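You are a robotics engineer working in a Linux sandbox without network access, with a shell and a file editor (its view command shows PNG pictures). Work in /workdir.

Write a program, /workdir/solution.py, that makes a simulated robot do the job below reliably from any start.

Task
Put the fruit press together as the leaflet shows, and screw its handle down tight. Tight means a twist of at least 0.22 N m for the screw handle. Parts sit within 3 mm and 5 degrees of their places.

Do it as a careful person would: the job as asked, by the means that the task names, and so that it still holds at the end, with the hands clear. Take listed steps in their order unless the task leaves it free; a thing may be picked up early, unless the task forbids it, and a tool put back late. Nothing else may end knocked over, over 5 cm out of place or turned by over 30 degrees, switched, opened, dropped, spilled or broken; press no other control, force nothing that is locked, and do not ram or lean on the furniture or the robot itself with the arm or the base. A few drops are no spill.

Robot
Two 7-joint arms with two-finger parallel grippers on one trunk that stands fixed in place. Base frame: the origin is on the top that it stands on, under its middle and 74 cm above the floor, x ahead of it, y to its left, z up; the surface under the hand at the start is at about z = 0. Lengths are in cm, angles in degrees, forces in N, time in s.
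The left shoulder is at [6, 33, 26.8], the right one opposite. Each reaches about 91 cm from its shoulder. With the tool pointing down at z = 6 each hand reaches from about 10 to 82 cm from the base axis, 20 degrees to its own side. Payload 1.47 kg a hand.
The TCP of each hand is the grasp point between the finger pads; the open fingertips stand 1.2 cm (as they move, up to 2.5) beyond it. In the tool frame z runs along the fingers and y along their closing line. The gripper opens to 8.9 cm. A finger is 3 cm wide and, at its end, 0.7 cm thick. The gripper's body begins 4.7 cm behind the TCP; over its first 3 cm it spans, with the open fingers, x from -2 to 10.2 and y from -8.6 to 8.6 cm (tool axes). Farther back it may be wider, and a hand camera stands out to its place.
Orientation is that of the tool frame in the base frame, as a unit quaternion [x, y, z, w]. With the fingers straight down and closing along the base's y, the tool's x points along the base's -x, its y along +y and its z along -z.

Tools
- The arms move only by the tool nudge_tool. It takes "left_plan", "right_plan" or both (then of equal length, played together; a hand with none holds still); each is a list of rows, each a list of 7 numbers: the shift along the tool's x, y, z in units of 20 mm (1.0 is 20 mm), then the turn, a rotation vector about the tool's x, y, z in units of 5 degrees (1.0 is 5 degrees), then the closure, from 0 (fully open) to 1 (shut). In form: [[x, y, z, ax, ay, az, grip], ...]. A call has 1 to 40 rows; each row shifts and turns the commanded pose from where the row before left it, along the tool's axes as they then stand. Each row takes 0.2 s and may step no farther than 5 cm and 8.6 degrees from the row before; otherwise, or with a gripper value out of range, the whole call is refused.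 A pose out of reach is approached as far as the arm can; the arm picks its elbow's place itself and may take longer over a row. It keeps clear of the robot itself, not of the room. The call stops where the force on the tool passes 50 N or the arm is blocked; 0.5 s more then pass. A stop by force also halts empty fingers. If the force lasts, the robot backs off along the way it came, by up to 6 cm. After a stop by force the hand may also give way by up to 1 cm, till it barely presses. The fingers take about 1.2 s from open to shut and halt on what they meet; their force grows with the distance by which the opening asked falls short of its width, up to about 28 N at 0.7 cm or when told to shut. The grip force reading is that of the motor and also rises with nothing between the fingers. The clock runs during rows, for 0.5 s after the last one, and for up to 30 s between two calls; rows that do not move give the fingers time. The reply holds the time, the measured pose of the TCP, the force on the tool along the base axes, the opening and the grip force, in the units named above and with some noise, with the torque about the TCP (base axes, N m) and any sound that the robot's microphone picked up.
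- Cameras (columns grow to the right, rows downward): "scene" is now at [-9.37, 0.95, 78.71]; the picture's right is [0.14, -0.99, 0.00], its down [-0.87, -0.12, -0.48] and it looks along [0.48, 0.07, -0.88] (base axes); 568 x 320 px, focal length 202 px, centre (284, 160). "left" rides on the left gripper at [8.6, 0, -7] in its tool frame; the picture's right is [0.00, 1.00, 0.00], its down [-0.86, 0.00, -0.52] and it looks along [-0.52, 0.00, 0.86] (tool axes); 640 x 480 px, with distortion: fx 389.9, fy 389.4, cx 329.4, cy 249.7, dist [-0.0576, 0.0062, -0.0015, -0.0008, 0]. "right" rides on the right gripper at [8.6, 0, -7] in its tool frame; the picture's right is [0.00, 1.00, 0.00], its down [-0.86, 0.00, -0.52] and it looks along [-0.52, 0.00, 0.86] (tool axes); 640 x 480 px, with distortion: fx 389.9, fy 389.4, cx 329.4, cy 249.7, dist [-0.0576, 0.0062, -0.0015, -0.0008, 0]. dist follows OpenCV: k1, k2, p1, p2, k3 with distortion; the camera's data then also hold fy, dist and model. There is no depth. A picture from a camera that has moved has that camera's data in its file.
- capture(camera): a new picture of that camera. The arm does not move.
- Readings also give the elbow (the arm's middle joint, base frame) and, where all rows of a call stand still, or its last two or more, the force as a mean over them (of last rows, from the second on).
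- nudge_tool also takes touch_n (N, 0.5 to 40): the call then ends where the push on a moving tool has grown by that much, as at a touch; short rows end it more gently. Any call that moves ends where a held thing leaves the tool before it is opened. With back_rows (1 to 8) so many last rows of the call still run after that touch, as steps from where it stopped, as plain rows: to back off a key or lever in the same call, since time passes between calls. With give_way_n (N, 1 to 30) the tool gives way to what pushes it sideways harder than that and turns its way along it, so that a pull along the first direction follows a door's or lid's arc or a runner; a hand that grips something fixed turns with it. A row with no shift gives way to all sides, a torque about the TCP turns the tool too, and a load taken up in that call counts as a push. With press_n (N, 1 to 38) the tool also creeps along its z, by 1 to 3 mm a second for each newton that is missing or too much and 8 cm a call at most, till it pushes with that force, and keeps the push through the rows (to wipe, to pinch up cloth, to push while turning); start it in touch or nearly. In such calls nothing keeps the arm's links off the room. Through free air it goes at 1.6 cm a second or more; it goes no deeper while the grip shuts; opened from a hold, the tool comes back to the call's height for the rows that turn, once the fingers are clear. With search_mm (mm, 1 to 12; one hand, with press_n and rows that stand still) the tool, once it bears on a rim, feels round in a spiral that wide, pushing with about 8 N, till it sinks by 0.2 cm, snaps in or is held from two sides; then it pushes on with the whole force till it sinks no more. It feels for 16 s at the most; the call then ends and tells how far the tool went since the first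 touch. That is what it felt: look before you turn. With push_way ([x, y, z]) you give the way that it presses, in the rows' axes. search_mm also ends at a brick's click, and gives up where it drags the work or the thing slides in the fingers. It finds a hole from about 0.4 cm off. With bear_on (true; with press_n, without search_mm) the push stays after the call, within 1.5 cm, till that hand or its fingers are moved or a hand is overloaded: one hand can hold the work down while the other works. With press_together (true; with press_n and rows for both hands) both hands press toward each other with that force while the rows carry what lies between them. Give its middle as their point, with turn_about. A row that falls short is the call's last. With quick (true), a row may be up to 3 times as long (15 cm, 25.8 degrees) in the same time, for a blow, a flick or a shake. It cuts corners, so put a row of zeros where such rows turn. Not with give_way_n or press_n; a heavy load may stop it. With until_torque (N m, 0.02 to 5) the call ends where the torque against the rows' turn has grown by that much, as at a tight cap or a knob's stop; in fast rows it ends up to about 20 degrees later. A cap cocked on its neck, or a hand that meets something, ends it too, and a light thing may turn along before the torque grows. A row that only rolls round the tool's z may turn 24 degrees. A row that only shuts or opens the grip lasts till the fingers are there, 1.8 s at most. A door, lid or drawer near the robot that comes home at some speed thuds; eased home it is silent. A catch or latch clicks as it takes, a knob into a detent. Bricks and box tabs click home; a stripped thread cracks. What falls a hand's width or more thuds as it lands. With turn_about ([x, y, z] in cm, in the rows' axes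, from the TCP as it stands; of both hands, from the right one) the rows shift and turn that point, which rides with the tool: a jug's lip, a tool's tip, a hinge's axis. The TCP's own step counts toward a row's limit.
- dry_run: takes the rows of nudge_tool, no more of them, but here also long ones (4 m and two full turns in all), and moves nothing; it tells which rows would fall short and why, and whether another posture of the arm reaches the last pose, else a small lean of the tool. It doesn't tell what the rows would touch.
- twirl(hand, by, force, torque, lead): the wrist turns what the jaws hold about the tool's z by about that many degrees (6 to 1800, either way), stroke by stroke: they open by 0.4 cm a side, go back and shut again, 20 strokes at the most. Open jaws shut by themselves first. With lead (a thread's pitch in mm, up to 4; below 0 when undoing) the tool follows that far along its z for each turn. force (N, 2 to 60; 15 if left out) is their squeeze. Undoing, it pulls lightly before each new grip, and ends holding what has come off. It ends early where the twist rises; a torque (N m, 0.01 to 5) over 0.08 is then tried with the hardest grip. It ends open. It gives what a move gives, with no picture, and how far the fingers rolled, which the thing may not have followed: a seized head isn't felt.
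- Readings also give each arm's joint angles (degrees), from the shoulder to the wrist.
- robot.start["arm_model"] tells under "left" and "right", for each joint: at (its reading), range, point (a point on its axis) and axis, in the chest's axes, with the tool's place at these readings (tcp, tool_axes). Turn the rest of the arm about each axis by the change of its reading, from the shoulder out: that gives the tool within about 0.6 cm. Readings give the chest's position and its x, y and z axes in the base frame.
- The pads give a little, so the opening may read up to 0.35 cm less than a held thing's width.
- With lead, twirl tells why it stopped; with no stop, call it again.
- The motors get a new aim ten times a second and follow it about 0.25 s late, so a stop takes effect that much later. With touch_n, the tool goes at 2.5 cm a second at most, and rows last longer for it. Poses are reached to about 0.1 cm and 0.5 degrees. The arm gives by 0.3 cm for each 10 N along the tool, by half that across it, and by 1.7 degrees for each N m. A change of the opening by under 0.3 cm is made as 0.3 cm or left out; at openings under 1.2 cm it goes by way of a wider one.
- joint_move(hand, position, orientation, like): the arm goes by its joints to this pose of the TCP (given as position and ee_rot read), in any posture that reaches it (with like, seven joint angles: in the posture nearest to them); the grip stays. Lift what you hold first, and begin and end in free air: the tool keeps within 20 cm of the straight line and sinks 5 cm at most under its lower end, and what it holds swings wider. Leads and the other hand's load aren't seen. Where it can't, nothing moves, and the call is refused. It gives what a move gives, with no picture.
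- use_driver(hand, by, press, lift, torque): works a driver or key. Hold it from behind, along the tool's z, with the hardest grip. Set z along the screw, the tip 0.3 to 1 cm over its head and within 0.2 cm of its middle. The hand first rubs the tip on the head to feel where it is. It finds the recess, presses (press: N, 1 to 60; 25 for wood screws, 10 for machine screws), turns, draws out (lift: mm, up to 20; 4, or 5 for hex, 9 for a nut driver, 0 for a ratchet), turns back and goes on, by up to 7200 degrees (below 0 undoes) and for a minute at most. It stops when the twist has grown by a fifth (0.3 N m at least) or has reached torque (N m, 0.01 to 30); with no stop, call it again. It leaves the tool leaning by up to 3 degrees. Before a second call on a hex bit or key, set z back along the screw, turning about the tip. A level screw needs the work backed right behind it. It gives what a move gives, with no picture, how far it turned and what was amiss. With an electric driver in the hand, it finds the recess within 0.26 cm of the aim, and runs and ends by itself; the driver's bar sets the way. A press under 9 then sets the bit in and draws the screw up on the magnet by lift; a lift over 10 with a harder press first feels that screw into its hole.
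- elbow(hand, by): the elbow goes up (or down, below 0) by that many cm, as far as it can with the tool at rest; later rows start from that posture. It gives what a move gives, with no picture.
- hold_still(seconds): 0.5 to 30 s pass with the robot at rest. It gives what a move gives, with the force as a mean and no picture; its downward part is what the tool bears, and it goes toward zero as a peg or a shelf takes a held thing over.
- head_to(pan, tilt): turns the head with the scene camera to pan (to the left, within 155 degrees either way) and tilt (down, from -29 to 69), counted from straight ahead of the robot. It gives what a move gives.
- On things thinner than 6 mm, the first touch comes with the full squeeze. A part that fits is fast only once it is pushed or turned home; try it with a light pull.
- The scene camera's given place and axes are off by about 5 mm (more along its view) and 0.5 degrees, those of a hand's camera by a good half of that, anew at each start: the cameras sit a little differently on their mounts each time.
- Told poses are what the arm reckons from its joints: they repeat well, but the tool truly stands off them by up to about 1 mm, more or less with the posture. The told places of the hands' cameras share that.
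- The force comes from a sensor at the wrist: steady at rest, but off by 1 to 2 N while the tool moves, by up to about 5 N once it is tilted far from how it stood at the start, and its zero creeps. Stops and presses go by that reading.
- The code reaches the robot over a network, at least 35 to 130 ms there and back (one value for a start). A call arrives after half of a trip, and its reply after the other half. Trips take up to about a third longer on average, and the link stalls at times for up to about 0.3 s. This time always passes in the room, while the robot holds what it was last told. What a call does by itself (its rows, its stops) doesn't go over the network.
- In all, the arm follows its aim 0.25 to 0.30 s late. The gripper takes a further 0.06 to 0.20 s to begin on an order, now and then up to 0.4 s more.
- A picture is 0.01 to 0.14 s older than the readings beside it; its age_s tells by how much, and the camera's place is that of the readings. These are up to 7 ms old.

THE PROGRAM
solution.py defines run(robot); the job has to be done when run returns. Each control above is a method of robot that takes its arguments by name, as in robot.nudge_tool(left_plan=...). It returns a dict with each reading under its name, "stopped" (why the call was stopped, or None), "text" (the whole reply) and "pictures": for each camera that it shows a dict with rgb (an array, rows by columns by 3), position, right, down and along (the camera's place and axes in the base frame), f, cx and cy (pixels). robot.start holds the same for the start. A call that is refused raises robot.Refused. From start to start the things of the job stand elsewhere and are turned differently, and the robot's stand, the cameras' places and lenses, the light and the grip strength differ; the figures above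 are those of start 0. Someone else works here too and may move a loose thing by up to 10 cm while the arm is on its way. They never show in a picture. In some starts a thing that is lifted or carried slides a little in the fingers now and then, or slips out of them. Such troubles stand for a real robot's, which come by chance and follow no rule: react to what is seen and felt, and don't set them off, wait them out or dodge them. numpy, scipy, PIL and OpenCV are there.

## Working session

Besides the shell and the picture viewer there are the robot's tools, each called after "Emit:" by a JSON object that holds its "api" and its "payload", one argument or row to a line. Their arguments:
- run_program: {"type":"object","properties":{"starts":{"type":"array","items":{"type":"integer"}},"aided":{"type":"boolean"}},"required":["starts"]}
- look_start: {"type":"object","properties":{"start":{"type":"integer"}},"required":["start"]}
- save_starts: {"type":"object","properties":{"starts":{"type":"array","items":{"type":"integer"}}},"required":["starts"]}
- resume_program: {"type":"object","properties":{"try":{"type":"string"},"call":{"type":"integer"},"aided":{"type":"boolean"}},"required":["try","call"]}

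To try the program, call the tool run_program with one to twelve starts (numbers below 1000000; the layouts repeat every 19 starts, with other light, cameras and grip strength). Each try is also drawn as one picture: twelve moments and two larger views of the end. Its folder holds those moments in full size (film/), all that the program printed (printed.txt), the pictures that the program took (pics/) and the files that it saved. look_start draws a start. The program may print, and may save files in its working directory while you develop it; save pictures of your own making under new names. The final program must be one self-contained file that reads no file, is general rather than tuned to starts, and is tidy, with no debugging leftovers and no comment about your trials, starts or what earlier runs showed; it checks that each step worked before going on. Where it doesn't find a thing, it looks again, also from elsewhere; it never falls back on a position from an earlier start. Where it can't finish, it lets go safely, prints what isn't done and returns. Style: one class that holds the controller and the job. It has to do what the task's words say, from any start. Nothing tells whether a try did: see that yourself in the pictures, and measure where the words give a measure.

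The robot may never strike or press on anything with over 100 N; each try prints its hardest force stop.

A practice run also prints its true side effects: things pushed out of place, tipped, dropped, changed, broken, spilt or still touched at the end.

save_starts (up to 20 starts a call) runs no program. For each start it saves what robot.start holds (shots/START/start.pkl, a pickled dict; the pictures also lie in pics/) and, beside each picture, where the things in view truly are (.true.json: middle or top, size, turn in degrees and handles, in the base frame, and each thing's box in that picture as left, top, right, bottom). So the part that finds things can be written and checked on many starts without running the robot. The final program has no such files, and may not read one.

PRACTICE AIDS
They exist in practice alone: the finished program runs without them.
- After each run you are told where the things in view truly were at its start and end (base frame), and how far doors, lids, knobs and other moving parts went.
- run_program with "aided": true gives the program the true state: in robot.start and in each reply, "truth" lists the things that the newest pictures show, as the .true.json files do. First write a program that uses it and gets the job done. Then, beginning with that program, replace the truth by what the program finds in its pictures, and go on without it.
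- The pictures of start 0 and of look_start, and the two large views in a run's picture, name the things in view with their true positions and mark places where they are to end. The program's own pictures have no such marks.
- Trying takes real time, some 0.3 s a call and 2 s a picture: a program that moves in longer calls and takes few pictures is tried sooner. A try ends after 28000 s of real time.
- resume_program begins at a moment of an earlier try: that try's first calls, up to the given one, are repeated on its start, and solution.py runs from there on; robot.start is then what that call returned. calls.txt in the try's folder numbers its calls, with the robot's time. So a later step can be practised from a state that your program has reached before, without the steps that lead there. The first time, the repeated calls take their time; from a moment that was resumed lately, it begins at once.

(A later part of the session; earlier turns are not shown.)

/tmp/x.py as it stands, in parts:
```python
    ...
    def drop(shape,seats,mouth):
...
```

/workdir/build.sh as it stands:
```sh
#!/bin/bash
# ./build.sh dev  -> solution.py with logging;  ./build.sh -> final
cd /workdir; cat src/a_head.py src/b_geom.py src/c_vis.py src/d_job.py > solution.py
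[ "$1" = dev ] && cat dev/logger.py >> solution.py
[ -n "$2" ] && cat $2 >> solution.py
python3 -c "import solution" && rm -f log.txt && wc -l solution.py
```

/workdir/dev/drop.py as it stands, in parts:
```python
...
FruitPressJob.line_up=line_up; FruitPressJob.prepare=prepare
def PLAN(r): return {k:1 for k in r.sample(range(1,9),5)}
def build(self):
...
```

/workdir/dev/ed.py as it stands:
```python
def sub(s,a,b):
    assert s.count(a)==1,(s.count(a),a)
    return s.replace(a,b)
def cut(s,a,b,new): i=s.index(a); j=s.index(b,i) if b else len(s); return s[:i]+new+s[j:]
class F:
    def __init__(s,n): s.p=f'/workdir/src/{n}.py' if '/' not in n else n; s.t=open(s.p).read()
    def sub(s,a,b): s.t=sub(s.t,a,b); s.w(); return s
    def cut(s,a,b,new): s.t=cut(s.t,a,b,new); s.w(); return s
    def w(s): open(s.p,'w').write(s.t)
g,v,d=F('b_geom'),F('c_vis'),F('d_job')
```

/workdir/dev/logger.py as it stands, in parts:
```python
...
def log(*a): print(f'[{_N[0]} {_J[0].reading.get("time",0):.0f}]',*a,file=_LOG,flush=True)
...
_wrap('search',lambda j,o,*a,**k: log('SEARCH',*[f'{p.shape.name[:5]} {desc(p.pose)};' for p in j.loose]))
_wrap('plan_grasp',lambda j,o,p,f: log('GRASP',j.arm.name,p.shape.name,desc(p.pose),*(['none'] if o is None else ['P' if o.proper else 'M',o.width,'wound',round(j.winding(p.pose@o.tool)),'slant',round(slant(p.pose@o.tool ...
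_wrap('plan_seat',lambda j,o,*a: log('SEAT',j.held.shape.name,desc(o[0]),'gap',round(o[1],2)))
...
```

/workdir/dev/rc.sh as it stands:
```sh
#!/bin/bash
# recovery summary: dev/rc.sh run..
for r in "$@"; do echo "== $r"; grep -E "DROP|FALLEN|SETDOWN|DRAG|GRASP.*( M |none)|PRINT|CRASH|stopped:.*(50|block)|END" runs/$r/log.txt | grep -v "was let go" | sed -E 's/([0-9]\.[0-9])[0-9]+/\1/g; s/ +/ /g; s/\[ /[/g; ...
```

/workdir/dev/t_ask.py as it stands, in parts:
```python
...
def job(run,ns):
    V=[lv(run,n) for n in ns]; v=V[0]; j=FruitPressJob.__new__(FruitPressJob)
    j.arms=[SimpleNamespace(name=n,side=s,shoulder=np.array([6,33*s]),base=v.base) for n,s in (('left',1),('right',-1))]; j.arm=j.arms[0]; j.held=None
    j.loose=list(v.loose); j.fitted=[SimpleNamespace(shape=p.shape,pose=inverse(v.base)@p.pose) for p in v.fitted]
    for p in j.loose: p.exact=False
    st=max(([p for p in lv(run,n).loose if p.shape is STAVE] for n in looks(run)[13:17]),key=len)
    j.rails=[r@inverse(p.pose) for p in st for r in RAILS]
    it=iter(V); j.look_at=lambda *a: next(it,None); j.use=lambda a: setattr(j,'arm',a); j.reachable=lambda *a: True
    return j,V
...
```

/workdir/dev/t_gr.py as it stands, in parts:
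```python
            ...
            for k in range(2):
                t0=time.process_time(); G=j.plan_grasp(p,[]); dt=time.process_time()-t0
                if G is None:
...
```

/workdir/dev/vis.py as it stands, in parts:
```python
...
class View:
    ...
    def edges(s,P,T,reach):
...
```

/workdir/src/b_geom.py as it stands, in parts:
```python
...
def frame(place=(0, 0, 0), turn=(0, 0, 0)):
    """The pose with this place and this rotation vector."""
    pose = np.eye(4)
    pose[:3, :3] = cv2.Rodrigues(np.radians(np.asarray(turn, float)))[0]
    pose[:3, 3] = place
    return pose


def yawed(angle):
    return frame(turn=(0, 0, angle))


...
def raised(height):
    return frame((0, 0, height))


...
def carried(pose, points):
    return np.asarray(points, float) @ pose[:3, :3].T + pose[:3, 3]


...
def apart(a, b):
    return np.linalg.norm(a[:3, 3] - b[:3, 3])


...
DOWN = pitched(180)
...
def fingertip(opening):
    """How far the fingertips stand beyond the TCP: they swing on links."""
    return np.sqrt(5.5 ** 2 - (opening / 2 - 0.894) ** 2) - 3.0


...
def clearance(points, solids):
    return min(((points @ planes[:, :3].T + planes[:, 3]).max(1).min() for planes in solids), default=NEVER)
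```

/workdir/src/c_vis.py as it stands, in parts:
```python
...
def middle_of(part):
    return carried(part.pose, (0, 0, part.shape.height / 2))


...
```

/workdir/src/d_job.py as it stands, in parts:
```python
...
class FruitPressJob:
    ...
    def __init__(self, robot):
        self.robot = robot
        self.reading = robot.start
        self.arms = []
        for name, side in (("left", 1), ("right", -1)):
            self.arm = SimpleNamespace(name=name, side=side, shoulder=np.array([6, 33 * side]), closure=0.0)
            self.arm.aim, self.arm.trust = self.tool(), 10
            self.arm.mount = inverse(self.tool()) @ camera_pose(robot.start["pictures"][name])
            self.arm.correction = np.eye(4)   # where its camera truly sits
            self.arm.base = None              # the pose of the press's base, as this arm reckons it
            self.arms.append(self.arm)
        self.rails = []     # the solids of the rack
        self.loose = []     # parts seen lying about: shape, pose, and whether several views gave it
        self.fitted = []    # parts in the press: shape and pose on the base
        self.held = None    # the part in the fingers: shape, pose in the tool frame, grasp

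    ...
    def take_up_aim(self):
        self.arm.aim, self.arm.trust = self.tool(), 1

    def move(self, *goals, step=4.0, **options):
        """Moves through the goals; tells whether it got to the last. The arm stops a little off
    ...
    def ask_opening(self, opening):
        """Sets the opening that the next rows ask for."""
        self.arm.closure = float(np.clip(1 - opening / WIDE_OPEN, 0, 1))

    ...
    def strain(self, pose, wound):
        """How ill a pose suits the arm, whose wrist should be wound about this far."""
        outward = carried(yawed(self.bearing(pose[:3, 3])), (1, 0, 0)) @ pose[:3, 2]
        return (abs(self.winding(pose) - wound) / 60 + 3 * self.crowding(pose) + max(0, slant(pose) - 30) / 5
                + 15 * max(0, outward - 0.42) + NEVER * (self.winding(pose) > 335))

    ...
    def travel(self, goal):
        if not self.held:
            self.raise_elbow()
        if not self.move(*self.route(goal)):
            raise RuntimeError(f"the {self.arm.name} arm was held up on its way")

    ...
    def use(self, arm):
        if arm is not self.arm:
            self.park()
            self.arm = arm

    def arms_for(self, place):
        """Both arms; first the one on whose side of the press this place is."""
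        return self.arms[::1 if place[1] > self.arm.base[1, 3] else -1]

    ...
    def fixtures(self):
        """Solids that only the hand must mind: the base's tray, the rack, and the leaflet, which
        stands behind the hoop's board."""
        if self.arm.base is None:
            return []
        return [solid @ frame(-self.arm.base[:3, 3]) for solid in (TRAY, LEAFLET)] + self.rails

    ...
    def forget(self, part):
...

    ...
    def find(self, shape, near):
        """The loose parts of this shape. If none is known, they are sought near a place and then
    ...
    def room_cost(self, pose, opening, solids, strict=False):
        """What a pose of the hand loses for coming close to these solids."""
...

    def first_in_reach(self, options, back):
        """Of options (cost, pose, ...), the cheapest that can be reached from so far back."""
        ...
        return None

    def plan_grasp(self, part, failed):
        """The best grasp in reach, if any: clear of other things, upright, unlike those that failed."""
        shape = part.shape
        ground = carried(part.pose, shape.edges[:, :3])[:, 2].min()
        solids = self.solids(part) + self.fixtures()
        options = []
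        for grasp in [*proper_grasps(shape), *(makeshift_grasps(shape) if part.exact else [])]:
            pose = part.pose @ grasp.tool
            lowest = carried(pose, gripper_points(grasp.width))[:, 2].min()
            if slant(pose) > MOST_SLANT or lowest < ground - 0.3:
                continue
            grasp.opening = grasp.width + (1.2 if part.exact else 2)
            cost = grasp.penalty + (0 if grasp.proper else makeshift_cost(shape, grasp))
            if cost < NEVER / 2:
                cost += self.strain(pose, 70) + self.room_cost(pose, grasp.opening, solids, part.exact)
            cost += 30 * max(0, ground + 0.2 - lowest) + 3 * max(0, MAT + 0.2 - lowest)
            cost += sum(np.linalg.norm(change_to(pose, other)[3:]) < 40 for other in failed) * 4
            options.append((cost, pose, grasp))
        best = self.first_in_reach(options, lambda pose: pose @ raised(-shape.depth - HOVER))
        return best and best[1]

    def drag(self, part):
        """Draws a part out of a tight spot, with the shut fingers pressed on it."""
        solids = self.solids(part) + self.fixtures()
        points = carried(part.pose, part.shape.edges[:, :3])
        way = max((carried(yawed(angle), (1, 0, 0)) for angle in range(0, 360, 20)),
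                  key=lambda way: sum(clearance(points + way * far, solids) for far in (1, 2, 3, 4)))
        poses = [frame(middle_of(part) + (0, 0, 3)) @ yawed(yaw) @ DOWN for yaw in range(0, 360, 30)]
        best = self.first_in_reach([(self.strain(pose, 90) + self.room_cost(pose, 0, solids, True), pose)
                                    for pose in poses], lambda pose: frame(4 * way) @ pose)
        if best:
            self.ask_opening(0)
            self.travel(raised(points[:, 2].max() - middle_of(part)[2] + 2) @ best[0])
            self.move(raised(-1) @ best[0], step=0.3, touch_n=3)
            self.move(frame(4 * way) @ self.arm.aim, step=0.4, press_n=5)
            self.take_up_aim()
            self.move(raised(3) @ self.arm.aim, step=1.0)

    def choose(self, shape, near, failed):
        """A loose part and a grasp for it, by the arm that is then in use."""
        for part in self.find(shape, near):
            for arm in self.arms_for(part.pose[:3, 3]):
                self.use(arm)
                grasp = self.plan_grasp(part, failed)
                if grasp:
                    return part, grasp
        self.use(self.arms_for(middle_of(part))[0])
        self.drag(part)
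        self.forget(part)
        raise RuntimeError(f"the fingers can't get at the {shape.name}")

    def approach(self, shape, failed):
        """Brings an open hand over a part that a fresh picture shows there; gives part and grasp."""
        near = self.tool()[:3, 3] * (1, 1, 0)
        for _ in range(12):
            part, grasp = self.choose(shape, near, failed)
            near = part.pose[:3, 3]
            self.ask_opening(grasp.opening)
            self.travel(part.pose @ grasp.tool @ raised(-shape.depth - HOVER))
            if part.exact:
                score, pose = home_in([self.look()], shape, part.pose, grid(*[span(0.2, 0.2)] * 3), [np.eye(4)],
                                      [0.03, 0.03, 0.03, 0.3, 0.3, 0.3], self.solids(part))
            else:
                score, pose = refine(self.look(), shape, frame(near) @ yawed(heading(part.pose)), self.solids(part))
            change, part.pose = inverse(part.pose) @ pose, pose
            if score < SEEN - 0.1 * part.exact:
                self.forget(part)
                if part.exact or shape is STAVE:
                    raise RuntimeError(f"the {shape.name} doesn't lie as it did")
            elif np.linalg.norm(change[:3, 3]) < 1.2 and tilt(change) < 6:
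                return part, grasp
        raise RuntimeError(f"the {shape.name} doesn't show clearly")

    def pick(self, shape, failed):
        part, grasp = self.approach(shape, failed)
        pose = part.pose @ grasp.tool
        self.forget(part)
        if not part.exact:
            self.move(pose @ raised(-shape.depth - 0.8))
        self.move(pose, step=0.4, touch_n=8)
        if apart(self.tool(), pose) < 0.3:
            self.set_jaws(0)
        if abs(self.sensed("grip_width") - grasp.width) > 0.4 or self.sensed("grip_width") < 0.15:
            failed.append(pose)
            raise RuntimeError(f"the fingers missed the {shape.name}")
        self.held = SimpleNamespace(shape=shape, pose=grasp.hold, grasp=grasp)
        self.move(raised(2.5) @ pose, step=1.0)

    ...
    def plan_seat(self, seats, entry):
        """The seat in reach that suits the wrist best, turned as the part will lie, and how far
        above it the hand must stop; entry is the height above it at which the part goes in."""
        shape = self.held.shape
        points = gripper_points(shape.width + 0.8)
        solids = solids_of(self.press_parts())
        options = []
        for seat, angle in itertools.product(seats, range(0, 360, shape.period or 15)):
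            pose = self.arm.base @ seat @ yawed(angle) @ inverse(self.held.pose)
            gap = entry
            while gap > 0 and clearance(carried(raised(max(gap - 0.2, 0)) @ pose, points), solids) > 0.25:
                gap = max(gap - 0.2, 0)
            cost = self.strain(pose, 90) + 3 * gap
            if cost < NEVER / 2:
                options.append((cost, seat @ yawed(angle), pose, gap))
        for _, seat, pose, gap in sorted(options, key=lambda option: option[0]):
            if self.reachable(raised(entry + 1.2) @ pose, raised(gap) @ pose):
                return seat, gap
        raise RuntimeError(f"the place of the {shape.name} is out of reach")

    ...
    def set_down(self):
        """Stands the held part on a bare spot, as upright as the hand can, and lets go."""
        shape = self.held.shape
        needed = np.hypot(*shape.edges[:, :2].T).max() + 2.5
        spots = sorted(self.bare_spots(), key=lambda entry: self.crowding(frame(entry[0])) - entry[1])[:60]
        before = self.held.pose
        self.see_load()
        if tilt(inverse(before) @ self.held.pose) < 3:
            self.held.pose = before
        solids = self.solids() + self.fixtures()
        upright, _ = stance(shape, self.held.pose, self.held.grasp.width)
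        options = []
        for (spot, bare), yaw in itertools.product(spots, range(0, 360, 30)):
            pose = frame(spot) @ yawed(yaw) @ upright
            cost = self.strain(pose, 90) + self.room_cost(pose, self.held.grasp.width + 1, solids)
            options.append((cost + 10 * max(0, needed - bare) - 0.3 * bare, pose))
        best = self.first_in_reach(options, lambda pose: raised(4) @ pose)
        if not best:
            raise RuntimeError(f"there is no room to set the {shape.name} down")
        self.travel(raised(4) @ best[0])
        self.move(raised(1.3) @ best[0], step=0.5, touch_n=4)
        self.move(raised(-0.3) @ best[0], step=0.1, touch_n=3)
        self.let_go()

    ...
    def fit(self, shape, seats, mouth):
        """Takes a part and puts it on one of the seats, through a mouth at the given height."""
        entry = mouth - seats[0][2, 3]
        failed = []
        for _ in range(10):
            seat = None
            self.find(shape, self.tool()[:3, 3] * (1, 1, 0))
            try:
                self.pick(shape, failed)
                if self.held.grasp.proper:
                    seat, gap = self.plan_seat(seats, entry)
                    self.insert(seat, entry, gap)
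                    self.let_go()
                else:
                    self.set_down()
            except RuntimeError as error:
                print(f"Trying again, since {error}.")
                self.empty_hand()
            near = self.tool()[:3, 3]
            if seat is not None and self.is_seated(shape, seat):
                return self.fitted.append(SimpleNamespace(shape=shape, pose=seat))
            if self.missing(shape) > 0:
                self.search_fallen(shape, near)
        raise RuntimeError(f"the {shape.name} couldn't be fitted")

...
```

Emit:
{"api": "run_program", "payload": {
  "starts": [57,62,64,68],
  "aided": true
}}

```text
start 57: the program ran to its end; ended at 1251 s after 664 calls; force stops 0; side effects: none; picture: runs/020_start57/film.png
truly, at the start (base frame, cm): fruit press base middle [33.1, 7.4, 8.2], turned -91.0 degrees; basket stave middle [40.2, 44.7, 5.8], turned -86.0 degrees; basket stave middle [40.7, 38.2, 5.8], turned -86.0 degrees; basket stave middle [41.1, 31.6, 5.8], turned -86.0 degrees; basket stave middle [41.6, 25.0, 5.8], turned -86.0 degrees; basket stave middle [45.2, 45.1, 5.8], turned -86.0 degrees; basket stave middle [45.7, 38.5, 5.8], turned -86.0 degrees; basket stave middle [46.1, 31.9, 5.8], turned -86.0 degrees; basket stave middle [46.6, 25.3, 5.8], turned -86.0 degrees; basket hoop middle [39.4, -14.0, 1.7], turned -90.0 degrees; sieve disc middle [22.0, 28.4, 1.8], turned -102.0 degrees; pressing plate middle [19.9, 46.6, 2.6], turned -76.0 degrees; spacer block middle [43.1, -28.0, 2.1], turned -90.0 degrees; spacer block middle [36.0, -26.1, 2.1], turned -105.0 degrees; thrust washer middle [26.1, -27.5, 1.9], turned -90.0 degrees; screw handle middle [26.1,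 -14.0, 2.0], turned -90.0 degrees
truly, at the end (base frame, cm): fruit press base middle [33.1, 7.4, 8.2], turned -91.0 degrees; basket stave middle [33.8, 1.8, 7.6], turned 179.0 degrees; basket stave middle [28.4, 7.5, 7.6], turned -91.0 degrees; basket stave middle [30.0, 3.5, 7.6], turned 134.0 degrees; basket stave middle [30.1, 11.4, 7.6], turned -136.0 degrees; basket stave middle [39.6, 7.2, 7.6], turned -91.0 degrees; basket stave middle [34.1, 12.9, 7.6], turned -1.0 degrees; basket stave middle [38.0, 11.2, 7.6], turned -46.0 degrees; basket stave middle [37.9, 3.3, 7.6], turned -137.0 degrees; basket hoop middle [39.4, -14.0, 1.7], turned -90.0 degrees; sieve disc middle [34.0, 7.3, 3.8], turned -131.0 degrees; pressing plate middle [19.9, 46.6, 2.6], turned -76.0 degrees; spacer block middle [43.1, -28.0, 2.1], turned -90.0 degrees; spacer block middle [36.0, -26.1, 2.1], turned -105.0 degrees; thrust washer middle [26.1, -27.5, 1.9], turned -90.0 degrees; screw handle middle [26.1, -14.0, 2.0], turned -90.0 degrees
Trying again, since the stave was let go.
Trying again, since the fingers missed the stave.
Trying again, since the stave was let go.
Trying again, since the stave was let go.
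Trying again, since the stave doesn't lie as it did.
Trying again, since the stave slipped out of the fingers.
Trying again, since the stave doesn't lie as it did.
Trying again, since the stave was let go.
Trying again, since the stave was let go.
Trying again, since the stave slipped out of the fingers.
The press is put together and its handle is tight.

start 62: the program ran to its end; ended at 1058 s after 546 calls; force stops 0; side effects: none; picture: runs/020_start62/film.png
truly, at the start (base frame, cm): fruit press base middle [21.4, 22.0, 8.2], turned -90.0 degrees; basket stave middle [29.9, 60.1, 5.8], turned -86.0 degrees; basket stave middle [30.3, 53.5, 5.8], turned -86.0 degrees; basket stave middle [30.8, 46.9, 5.8], turned -86.0 degrees; basket stave middle [31.2, 40.3, 5.8], turned -86.0 degrees; basket stave middle [34.9, 60.4, 5.8], turned -86.0 degrees; basket stave middle [35.3, 53.8, 5.8], turned -86.0 degrees; basket stave middle [35.8, 47.2, 5.8], turned -86.0 degrees; basket stave middle [36.2, 40.6, 5.8], turned -86.0 degrees; basket hoop middle [28.5, 4.0, 1.7], turned -13.0 degrees; spacer block middle [33.1, -13.0, 2.1], turned -90.0 degrees; spacer block middle [23.3, -13.2, 2.1], turned 134.0 degrees; thrust washer middle [16.1, -12.5, 1.9], turned -90.0 degrees; screw handle middle [16.1, 1.0, 2.0], turned -90.0 degrees; stave rack middle [25.6, 49.9, 1.3], turned -86.0 degrees; fruit press leaflet middle [50.7, -9.3, 13.3], turned -92.0 degrees
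truly, at the end (base frame, cm): fruit press base middle [21.4, 22.0, 8.2], turned -90.0 degrees; basket stave middle [18.4, 18.0, 7.6], turned -45.0 degrees; basket stave middle [20.7, 49.6, 1.3], turned -110.0 degrees; basket stave middle [22.3, 16.4, 7.6], turned -180.0 degrees; basket stave middle [26.3, 25.9, 7.6], turned -45.0 degrees; basket stave middle [22.3, 42.9, 2.6], turned 172.0 degrees; basket stave middle [21.4, -5.0, 5.8], turned -30.0 degrees; basket stave middle [26.3, 18.0, 7.6], turned -135.0 degrees; basket stave middle [27.9, 22.0, 7.6], turned -90.0 degrees; basket hoop middle [28.5, 4.0, 1.7], turned -13.0 degrees; sieve disc middle [22.4, 22.0, 3.8], turned 71.0 degrees; pressing plate middle [9.8, 53.7, 2.5], turned -58.0 degrees; spacer block middle [33.1, -13.0, 2.1], turned -90.0 degrees; spacer block middle [23.3, -13.2, 2.1], turned 134.0 degrees; thrust washer middle [16.1, -12.5, 1.9], turned -90.0 degrees; screw handle middle [16.1, 1.0, 2.0], turned -90.0 degrees
Trying again, since the stave was let go.
Trying again, since the stave was let go.
Trying again, since the stave was let go.
Trying again, since the stave was let go.
Trying again, since the place of the stave is out of reach.
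Trying again, since the place of the stave is out of reach.
Trying again, since the place of the stave is out of reach.
Trying again, since the place of the stave is out of reach.
Trying again, since the place of the stave is out of reach.
Trying again, since the place of the stave is out of reach.
Trying again, since the place of the stave is out of reach.
Trying again, since the place of the stave is out of reach.
Stopped, since the stave couldn't be fitted. Not done: fit 3 x stave, fit 1 x hoop, fit 1 x pressing plate, fit 2 x spacer block, fit 1 x washer, fit 1 x handle, screw the handle tight.

start 64: the program ran to its end; ended at 1205 s after 623 calls; force stops 0; side effects: none; picture: runs/020_start64/film.png
truly, at the start (base frame, cm): fruit press base middle [32.7, 10.1, 8.2], turned -91.0 degrees; basket stave middle [42.5, 51.4, 5.8], turned -94.0 degrees; basket stave middle [42.0, 44.8, 5.8], turned -94.0 degrees; basket stave middle [41.4, 38.2, 5.8], turned -94.0 degrees; basket stave middle [40.9, 31.7, 5.8], turned -94.0 degrees; basket stave middle [47.4, 51.0, 5.8], turned -94.0 degrees; basket stave middle [46.9, 44.4, 5.8], turned -94.0 degrees; basket stave middle [46.4, 37.9, 5.8], turned -94.0 degrees; basket stave middle [45.9, 31.3, 5.8], turned -94.0 degrees; basket hoop middle [39.4, -9.0, 1.7], turned -90.0 degrees; sieve disc middle [35.8, 45.1, 2.0], turned 175.0 degrees; pressing plate middle [23.8, 52.7, 2.7], turned -174.0 degrees; spacer block middle [41.8, -22.0, 2.1], turned 16.0 degrees; spacer block middle [34.8, -23.0, 2.1], turned -90.0 degrees; thrust washer middle [26.1, -22.5, 1.9], turned -90.0 degrees; screw handle middle [26.1, -9.0, 2.0], turned -90.0 degrees
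truly, at the end (base frame, cm): fruit press base middle [32.7, 10.1, 8.2], turned -91.0 degrees; basket stave middle [29.6, 6.2, 7.6], turned 133.0 degrees; basket stave middle [37.7, 13.9, 7.6], turned 134.0 degrees; basket stave middle [39.2, 9.9, 7.6], turned -92.0 degrees; basket stave middle [37.5, 6.0, 7.6], turned -137.0 degrees; basket stave middle [33.5, 4.4, 7.6], turned 179.0 degrees; basket stave middle [28.0, 10.2, 7.6], turned -91.0 degrees; basket stave middle [33.8, 15.7, 7.6], turned 179.0 degrees; basket stave middle [29.8, 14.2, 7.6], turned -136.0 degrees; basket hoop middle [39.4, -9.0, 1.7], turned -90.0 degrees; sieve disc middle [33.6, 10.0, 3.8], turned 172.0 degrees; pressing plate middle [23.7, 52.7, 2.7], turned -174.0 degrees; spacer block middle [41.8, -22.0, 2.1], turned 16.0 degrees; spacer block middle [34.8, -23.0, 2.1], turned -90.0 degrees; thrust washer middle [26.1, -22.5, 1.9], turned -90.0 degrees; screw handle middle [26.1, -9.0, 2.0], turned -90.0 degrees
Trying again, since the stave was let go.
Trying again, since the stave was let go.
Trying again, since the stave was let go.
Trying again, since the stave was let go.
Trying again, since the stave won't go into its place.
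Trying again, since the stave doesn't lie as it did.
Trying again, since the fingers missed the stave.
Trying again, since the stave was let go.
Trying again, since the fingers can't get at the stave.
The press is put together and its handle is tight.

start 68: the program ran to its end; ended at 1596 s after 867 calls; force stops 0; side effects: none; picture: runs/020_start68/film.png
truly, at the start (base frame, cm): fruit press base middle [32.7, -2.7, 8.2], turned -92.0 degrees; basket stave middle [40.3, 36.0, 5.8], turned -85.0 degrees; basket stave middle [40.8, 29.4, 5.8], turned -85.0 degrees; basket stave middle [41.4, 22.8, 5.8], turned -85.0 degrees; basket stave middle [41.9, 16.2, 5.8], turned -85.0 degrees; basket stave middle [45.3, 36.4, 5.8], turned -85.0 degrees; basket stave middle [45.8, 29.8, 5.8], turned -85.0 degrees; basket stave middle [46.3, 23.2, 5.8], turned -85.0 degrees; basket stave middle [46.9, 16.6, 5.8], turned -85.0 degrees; basket hoop middle [40.8, -21.5, 1.7], turned -80.0 degrees; sieve disc middle [26.6, 17.7, 2.0], turned 172.0 degrees; pressing plate middle [20.0, 32.6, 2.5], turned -43.0 degrees; spacer block middle [43.1, -38.0, 2.1], turned -90.0 degrees; spacer block middle [32.7, -33.4, 2.1], turned 71.0 degrees; thrust washer middle [26.1, -37.5, 1.9], turned -90.0 degrees; screw handle middle [26.1, -24.0, 2.0], turned -90.0 degrees
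truly, at the end (base frame, cm): fruit press base middle [32.7, -2.7, 8.2], turned -92.0 degrees; basket stave middle [29.8, 1.4, 7.6], turned -137.0 degrees; basket stave middle [33.4, -8.3, 7.6], turned 177.0 degrees; basket stave middle [28.0, -2.5, 7.6], turned -92.0 degrees; basket stave middle [33.9, 2.9, 7.6], turned 178.0 degrees; basket stave middle [37.7, 1.1, 7.6], turned -47.0 degrees; basket stave middle [37.4, -6.9, 7.6], turned -137.0 degrees; basket stave middle [29.5, -6.5, 7.6], turned -47.0 degrees; basket stave middle [39.2, -2.9, 7.6], turned -92.0 degrees; basket hoop middle [40.8, -21.5, 1.7], turned -80.0 degrees; sieve disc middle [33.5, -2.7, 3.8], turned -172.0 degrees; pressing plate middle [20.0, 32.6, 2.5], turned -43.0 degrees; spacer block middle [43.1, -38.0, 2.1], turned -90.0 degrees; spacer block middle [32.7, -33.4, 2.1], turned 71.0 degrees; thrust washer middle [26.1, -37.5, 1.9], turned -90.0 degrees; screw handle middle [26.1, -24.0, 2.0], turned -90.0 degrees
Trying again, since the stave was let go.
Trying again, since the stave was let go.
Trying again, since the stave was let go.
Trying again, since the stave doesn't lie as it did.
Trying again, since the stave was let go.
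Trying again, since the stave doesn't lie as it did.
Trying again, since the fingers can't get at the stave.
Trying again, since the fingers can't get at the stave.
Trying again, since the stave was let go.
The press is put together and its handle is tight.
```

```bash
cd /workdir
sed -i 's/| cut -c1-140/| sed -E "s\/ truth.*\/\/; s\/ stave\/\/; s\/SETDOWN peek\/SET\/; s\/ wound [0-9]+\/\/" | cut -c1-110 | grep -v -E "FALLEN \\\\[[^;]*t[0-2];\\$"/' dev/rc.sh; dev/rc.sh 020_start57 020_start64 020_start68 | grep -E "SET|!|DRAG|none|==" | sed -E 's/\[[-0-9. ]*\]//' | tr '\n' '|'; echo; dev/rc.sh 020_start62 | head -24 | tr '\n' '|'; grep SEAT runs/020_start62/log.txt | grep -v SEATED | cut -c1-70
```

```text
== 020_start57|177 ! fingers missed the.|211 SET  t1z5.0 t0z5.0 t0z5.0|362 ! doesn't lie as it did.|382 ! slipped out of the fingers.|415 SET  t5z5.3 t91z1.6 t90z1.5|431 ! doesn't lie as it did.|464 SET  t0z5.8 t1z5.8 t0z5.8|508 SET  t177z5.8 t179z5.8 t179z5.8|553 SET  t178z5.8 t94z1.7 t90z1.3|584 SET  t2z5.8 t0z5.8 t0z5.8|633 ! slipped out of the fingers.|== 020_start64|259 ! won't go into its place.|272 SET  t2z5.1 t0z5.0 t0z5.0|309 ! doesn't lie as it did.|344 SET  t90z0.5 t90z0.5 t90z0.5|365 ! fingers missed the.|410 SET  t90z0.6 t90z0.5 t90z0.5|444 SET  t1z5.0 t1z5.0 t0z5.0|490 GRASP right  t89.0 none|493 GRASP left  t89.0 none|513 SET  t179z5.0 t178z5.0 t179z5.0|544 GRASP right  t89.0 none|546 GRASP left  t89.0 none|553 DRAG  [47.6 12.8 6.1]|553 ! fingers can't get at the.|589 SET  t1z5.0 t2z5.0 t1z5.0|== 020_start68|222 ! doesn't lie as it did.|260 SET  t179z5.0 t179z5.0 t180z5.0|307 ! doesn't lie as it did.|322 GRASP left  t89.9 none|324 GRASP right  t89.9 none|345 SET  t90z1.4 t90z1.3 t90z1.3|357 GRASP left  t89.9 none|359 GRASP right  t89.9 none|400 SET  t90z1.6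 t90z1.4 t90z0.5|412 GRASP left  t89.9 none|415 GRASP right  t89.9 none|439 SET  t0z5.0 t0z5.0 t0z5.0|465 GRASP left  t89.9 none|467 GRASP right  t89.9 none|488 SET  t179z5.0 t180z5.0 t180z5.0|514 GRASP left  t89.9 none|516 GRASP right  t89.9 none|617 GRASP left  t89.8 none|619 GRASP right  t89.8 none|630 DRAG  [29.9 62.0 29.9]|630 ! fingers can't get at the.|644 GRASP left  t89.9 none|646 GRASP right  t89.9 none|653 DRAG  [33.8 22.7 6.9]|653 ! fingers can't get at the.|686 SET  t1z5.0 t0z5.0 t0z5.0|748 SET  t180z5.0 t180z5.0 t180z5.0|799 SET  t90z0.5 t90z0.5 t90z0.5|836 SET  t0z5.0 t0z5.0 t0z5.0|
== 020_start62|113 DROP 7 18 [31.1 36.1 30.]|135 FALLEN [38.1 18.8 0.3] t90;|177 DROP 12 15 [26.3 25.9 16.4]|190 DROP 10 21 [23.9 32.1 29.9]|213 FALLEN [38.1 18.8 0.3] t90; [22.3 43.3 2.5] t90;|240 DROP 6 20 [27.4 44.0 30.]|262 FALLEN [38.1 18.8 0.3] t90; [22.3 43.3 2.5] t90; [20.7 49.6 1.2] t90;|263 GRASP left [40.3 23.3 0.3] t89.8 M 3.6 slant 45 alpha 45|281 SET [37.3 20.8 5.0] t0z5.0 t1z5.0 t0z5.0|293 FALLEN [37.3 20.7 4.9] t0; [22.3 43.3 2.5] t90; [20.7 49.6 1.2] t90;|301 ! place of the is out of reach.|314 SET [21.4 -4.9 6.3] t1z5.8 t0z5.8 t0z5.8|326 FALLEN [21.6 -5.0 5.8] t0; [22.3 43.3 2.5] t90; [20.7 49.6 1.2] t90;|332 ! place of the is out of reach.|345 SET [21.5 -7.0 6.2] t0z5.8 t0z5.8 t0z5.8|357 FALLEN [21.5 -7.0 5.8] t0; [22.3 43.3 2.5] t90; [20.7 49.6 1.2] t90;|363 ! place of the is out of reach.|376 SET [21.4 -5.0 5.8] t1z5.8 t0z5.8 t0z5.8|388 FALLEN [21.4 -5.0 5.8] t0; [22.3 43.3 2.5] t90; [20.7 49.6 1.2] t90;|394 ! place of the is out of reach.|407 SET [21.5 -5.0 5.8] t0z5.8 t0z5.8 t0z5.8|419 FALLEN [21.5 -4.9 5.8] t0; [22.3 43.3 2.5] t90; [20.7 49.6 1.2] t90;|425 ! place of the is out of reach.|[80 112] SEAT sieve disc [0.  0.  2.6] h-165.0 t0.0 gap 5.7
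[96 139] SEAT stave [ 3.96 -3.96  2.6 ] h-135.0 t0.0 gap 0
[111 160] SEAT stave [ 5.6 -0.   2.6] h-90.0 t0.0 gap 0
[143 230] SEAT stave [ 5.6 -0.   2.6] h-90.0 t0.0 gap 0
[158 250] SEAT stave [-0.  -5.6  2.6] h180.0 t0.0 gap 0
[175 272] SEAT stave [3.96 3.96 2.6 ] h-45.0 t0.0 gap 0
[188 289] SEAT stave [-3.96 -3.96  2.6 ] h-45.0 t0.0 gap 0
[222 364] SEAT stave [-3.96 -3.96  2.6 ] h-45.0 t0.0 gap 0
[238 386] SEAT stave [0.  5.6 2.6] h-0.0 t0.0 gap 0
```

```bash
cd /workdir
f(){ awk -v a=$2 -v b=$3 '{n=substr($1,2)+0} n>=a&&n<=b' runs/$1/log.txt | grep -E "$4" | sed -E "s/ J \[.*E \[[^]]*\]//; s/([0-9]\.[0-9])[0-9]+ /\1 /g; s/ +/ /g; s/\[ /[/g; s/Mz [-0-9.]+//; s/ dry.*//; s/^\[([0-9]+) [0-9]+\]/\1/" | cut -c1-125; }
f 020_start57 170 177 "GRASP|approach|touch_n| l 1 "; f 020_start64 358 365 "GRASP|approach|touch_n| [lr] 1 "; echo; f 020_start57 373 382 "GRASP|touch_n| l [0-9]+ "| tail -6;  f 020_start57 628 633 "GRASP| l [0-9]+ " | tail -3; echo
for x in "020_start57 362" "020_start57 431" "020_start64 309" "020_start68 222" "020_start68 307"; do set -- $x; f $1 $(($2-5)) $2 "GRASP|approach" | tail -2; done
```

```text
174 GRASP left stave [42.0 10.0 4.25] h-82.3 t49.5 P 1.0 wound 139 slant 49 alpha 8
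176 fit approach stave 0.8 [-0.0 -0.0 0. ] [0.1 -0.1 -0.2 ]
177 l 14 {'touch_n': 8} [30.4, 7.53, 14.39] F [-1.4, 1.4, 2.7]  w 2.2 stopped in row 4 (left hand): the force on the tool cha
361 GRASP right stave [11.4 9.0 0.63] h-178.8 t89.9 M 3.6 wound 71 slant 5 alpha 90
363 fit approach stave 0.8 [-0.0 0. -0.06] [-0.1 -0.2 -0.03]
364 r 14 {'touch_n': 8} [20.46, 9.35, 2.74] F [-0.2, -0.4, 0.6]  w 4.84
365 r 1 [20.46, 9.36, 2.75] F [0.0, -0.3, 0.6]  w 0.0

375 l 18 [47.87, 35.95, 28.16] F [0.3, 1.0, 1.0]  w 8.9
377 GRASP left stave [46.2 31.9 0.83] h94.0 t5.5 M 3.6 wound 5 slant 6 alpha 0
378 l 34 [47.84, 31.93, 16.83] F [0.3, 1.4, 1.3]  w 4.77
380 l 14 {'touch_n': 8} [47.3, 31.86, 11.34] F [-0.2, 1.3, 0.4]  w 4.77
381 l 1 [47.31, 31.87, 11.37] F [0.5, 1.1, 0.6]  w 3.58
382 l 3 [47.29, 31.92, 13.9] F [0.4, 1.7, 0.8]  w 0.3 stopped in row 3 (left hand): the held thing left the tool; the command
631 l 14 {'touch_n': 8} [29.48, 29.87, 11.34] F [0.7, 0.8, 1.6]  w 2.21
632 l 1 [29.48, 29.88, 11.34] F [0.8, 0.6, 1.3]  w 0.99
633 l 3 [29.49, 29.89, 13.92] F [0.7, 0.9, 1.2]  w 0.0 stopped in row 3 (left hand): the held thing left the tool; the comman

360 GRASP left stave [46.3 31.8 0.81] h-86.1 t0.1 P 1.0 wound 96 slant 0 alpha 0
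362 fit approach stave 0.5 [-0.0 -0.0 -0. ] [0.2 0.0 -0.45]
429 l 0 {'hand': 'left', 'by': 17.18} [23.21, 17.48, 28.15] F [0.3, 1.1, 1.2]  w 8.9 left hand out of reach, approached as fa
431 fit approach stave 0.0 [-0. -0.0 -0. ] [1.3 -0.0 -0.06]
307 GRASP left stave [42.2 48.4 0.8 ] h85.2 t0.2 P 1.0 wound 62 slant 0 alpha 0
309 fit approach stave 0.0 [-0.9 -0.3 -0. ] [0. -0.0 0.86]
220 GRASP left stave [41.8 16.1 0.8 ] h95.7 t0.1 P 1.0 wound 121 slant 0 alpha 0
222 fit approach stave 0.3 [-0.4 0.0 0. ] [0.1 0.0 2.55]
304 GRASP left stave [42.5 17. 2.24] h95.1 t87.7 M 1.0 wound 106 slant 45 alpha 45
307 fit approach stave 0.4 [-0.0 0.0 -0.02] [-0.4 -0.0 -0.08]
```

```bash
cd /workdir; python3 - <<'E'
exec(open('dev/ed.py').read())
d.sub("""        self.held = None    # the part in the fingers""","""        self.failed = []    # the tool's poses at grasps that missed the present part
        self.balked = None  # the arm that couldn't reach its place
        self.held = None    # the part in the fingers""")
d.sub("def plan_grasp(self, part, failed):","def plan_grasp(self, part):").sub("for other in failed) * 4","for other in self.failed) * 4")
d.cut("    def drag(self, part):","    def approach(",'''    def drag(self, part):
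        """Draws a part out of a tight spot, with the shut fingers pressed on it."""
        things = self.solids(part)
        solids = things + self.fixtures()
        points, middle = carried(part.pose, part.shape.edges[:, :3]), middle_of(part)
        top = raised(min(points[:, 2].max() - middle[2], 1.5) + fingertip(0)) @ frame(middle)
        options = []
        for angle, yaw in itertools.product(range(0, 360, 20), range(0, 360, 90)):
            way, pose = carried(yawed(angle), (6, 0, 0)), top @ yawed(angle + yaw) @ DOWN
            cost = self.strain(pose, 90) - 4 * min(clearance(points + way, solids), 3)
            for share in (0, 0.33, 0.67, 1):
                cost += self.room_cost(frame(share * way) @ pose, 0, solids) / 3
                cost += 10 * max(0, -clearance(points + share * way, things))
            options.append((cost, pose, way))
        best = self.first_in_reach(options, lambda pose: raised(5) @ pose)
        if best:
            pose, way = best
            self.ask_opening(0)
            self.travel(raised(5) @ pose)
            self.move(raised(-2) @ pose, step=0.3, touch_n=3)
            self.move(frame(way) @ self.arm.aim, step=0.4, press_n=4)
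            self.take_up_aim()

    def choose(self, shape, near):
        """A loose part and a grasp for it, by the arm that is then in use."""
        for part in self.find(shape, near):
            for arm in sorted(self.arms_for(part.pose[:3, 3]), key=lambda arm: arm is self.balked):
                present, self.arm = self.arm, arm
                grasp = self.plan_grasp(part)
                self.arm = present
                if grasp:
                    self.use(arm)
                    return part, grasp
        self.forget(part)
        self.use(self.arms_for(middle_of(part))[0])
        self.drag(part)
        raise RuntimeError(f"the fingers can't get at the {shape.name}")

''')
d.sub("def approach(self, shape, failed):","def approach(self, shape):").sub("self.choose(shape, near, failed)","self.choose(shape, near)")
d.sub("def pick(self, shape, failed):","def pick(self, shape):").sub("self.approach(shape, failed)","self.approach(shape)").sub("            failed.append(pose)","            self.failed.append(pose)")
d.sub("self.pick(shape, failed)","self.pick(shape)").sub("        failed = []\n","        self.failed, self.balked = [], None\n")
d.sub('''        raise RuntimeError(f"the place of the''','''        self.balked = self.arm
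        raise RuntimeError(f"the place of the''')
d.sub("[0.03, 0.03, 0.03, 0.3, 0.3, 0.3], self.solids(part))","[0.03, 0.03, 0.03, 0.3, 0.3, 0.3], self.solids(part) + self.rails)").sub("SEEN - 0.1 * part.exact","SEEN - 0.2 * part.exact")
d.sub("cost + 10 * max(0, needed - bare) - 0.3 * bare, pose","cost + 10 * max(0, needed - bare) - 0.3 * bare + 0.1 * apart(pose, self.arm.base), pose")
F('/workdir/dev/logger.py').sub("lambda j,o,p,f: log('GRASP'","lambda j,o,p: log('GRASP'")
D=F('/workdir/dev/drop.py'); D.cut("def PLAN(r)",None,"def PLAN(r): return {k:1 for k in r.sample(range(9,15),5)+[r.randrange(1,9)]+[0]*(r.random()<0.35)}\n")
E
sed -i 's/j.plan_grasp(p,\[\])/j.plan_grasp(p)/' dev/t_gr.py; sed -i 's/j.held=None$/j.held=None; j.failed=[]/' dev/t_ask.py
./build.sh dev dev/drop.py
```

```text
1515 solution.py
```

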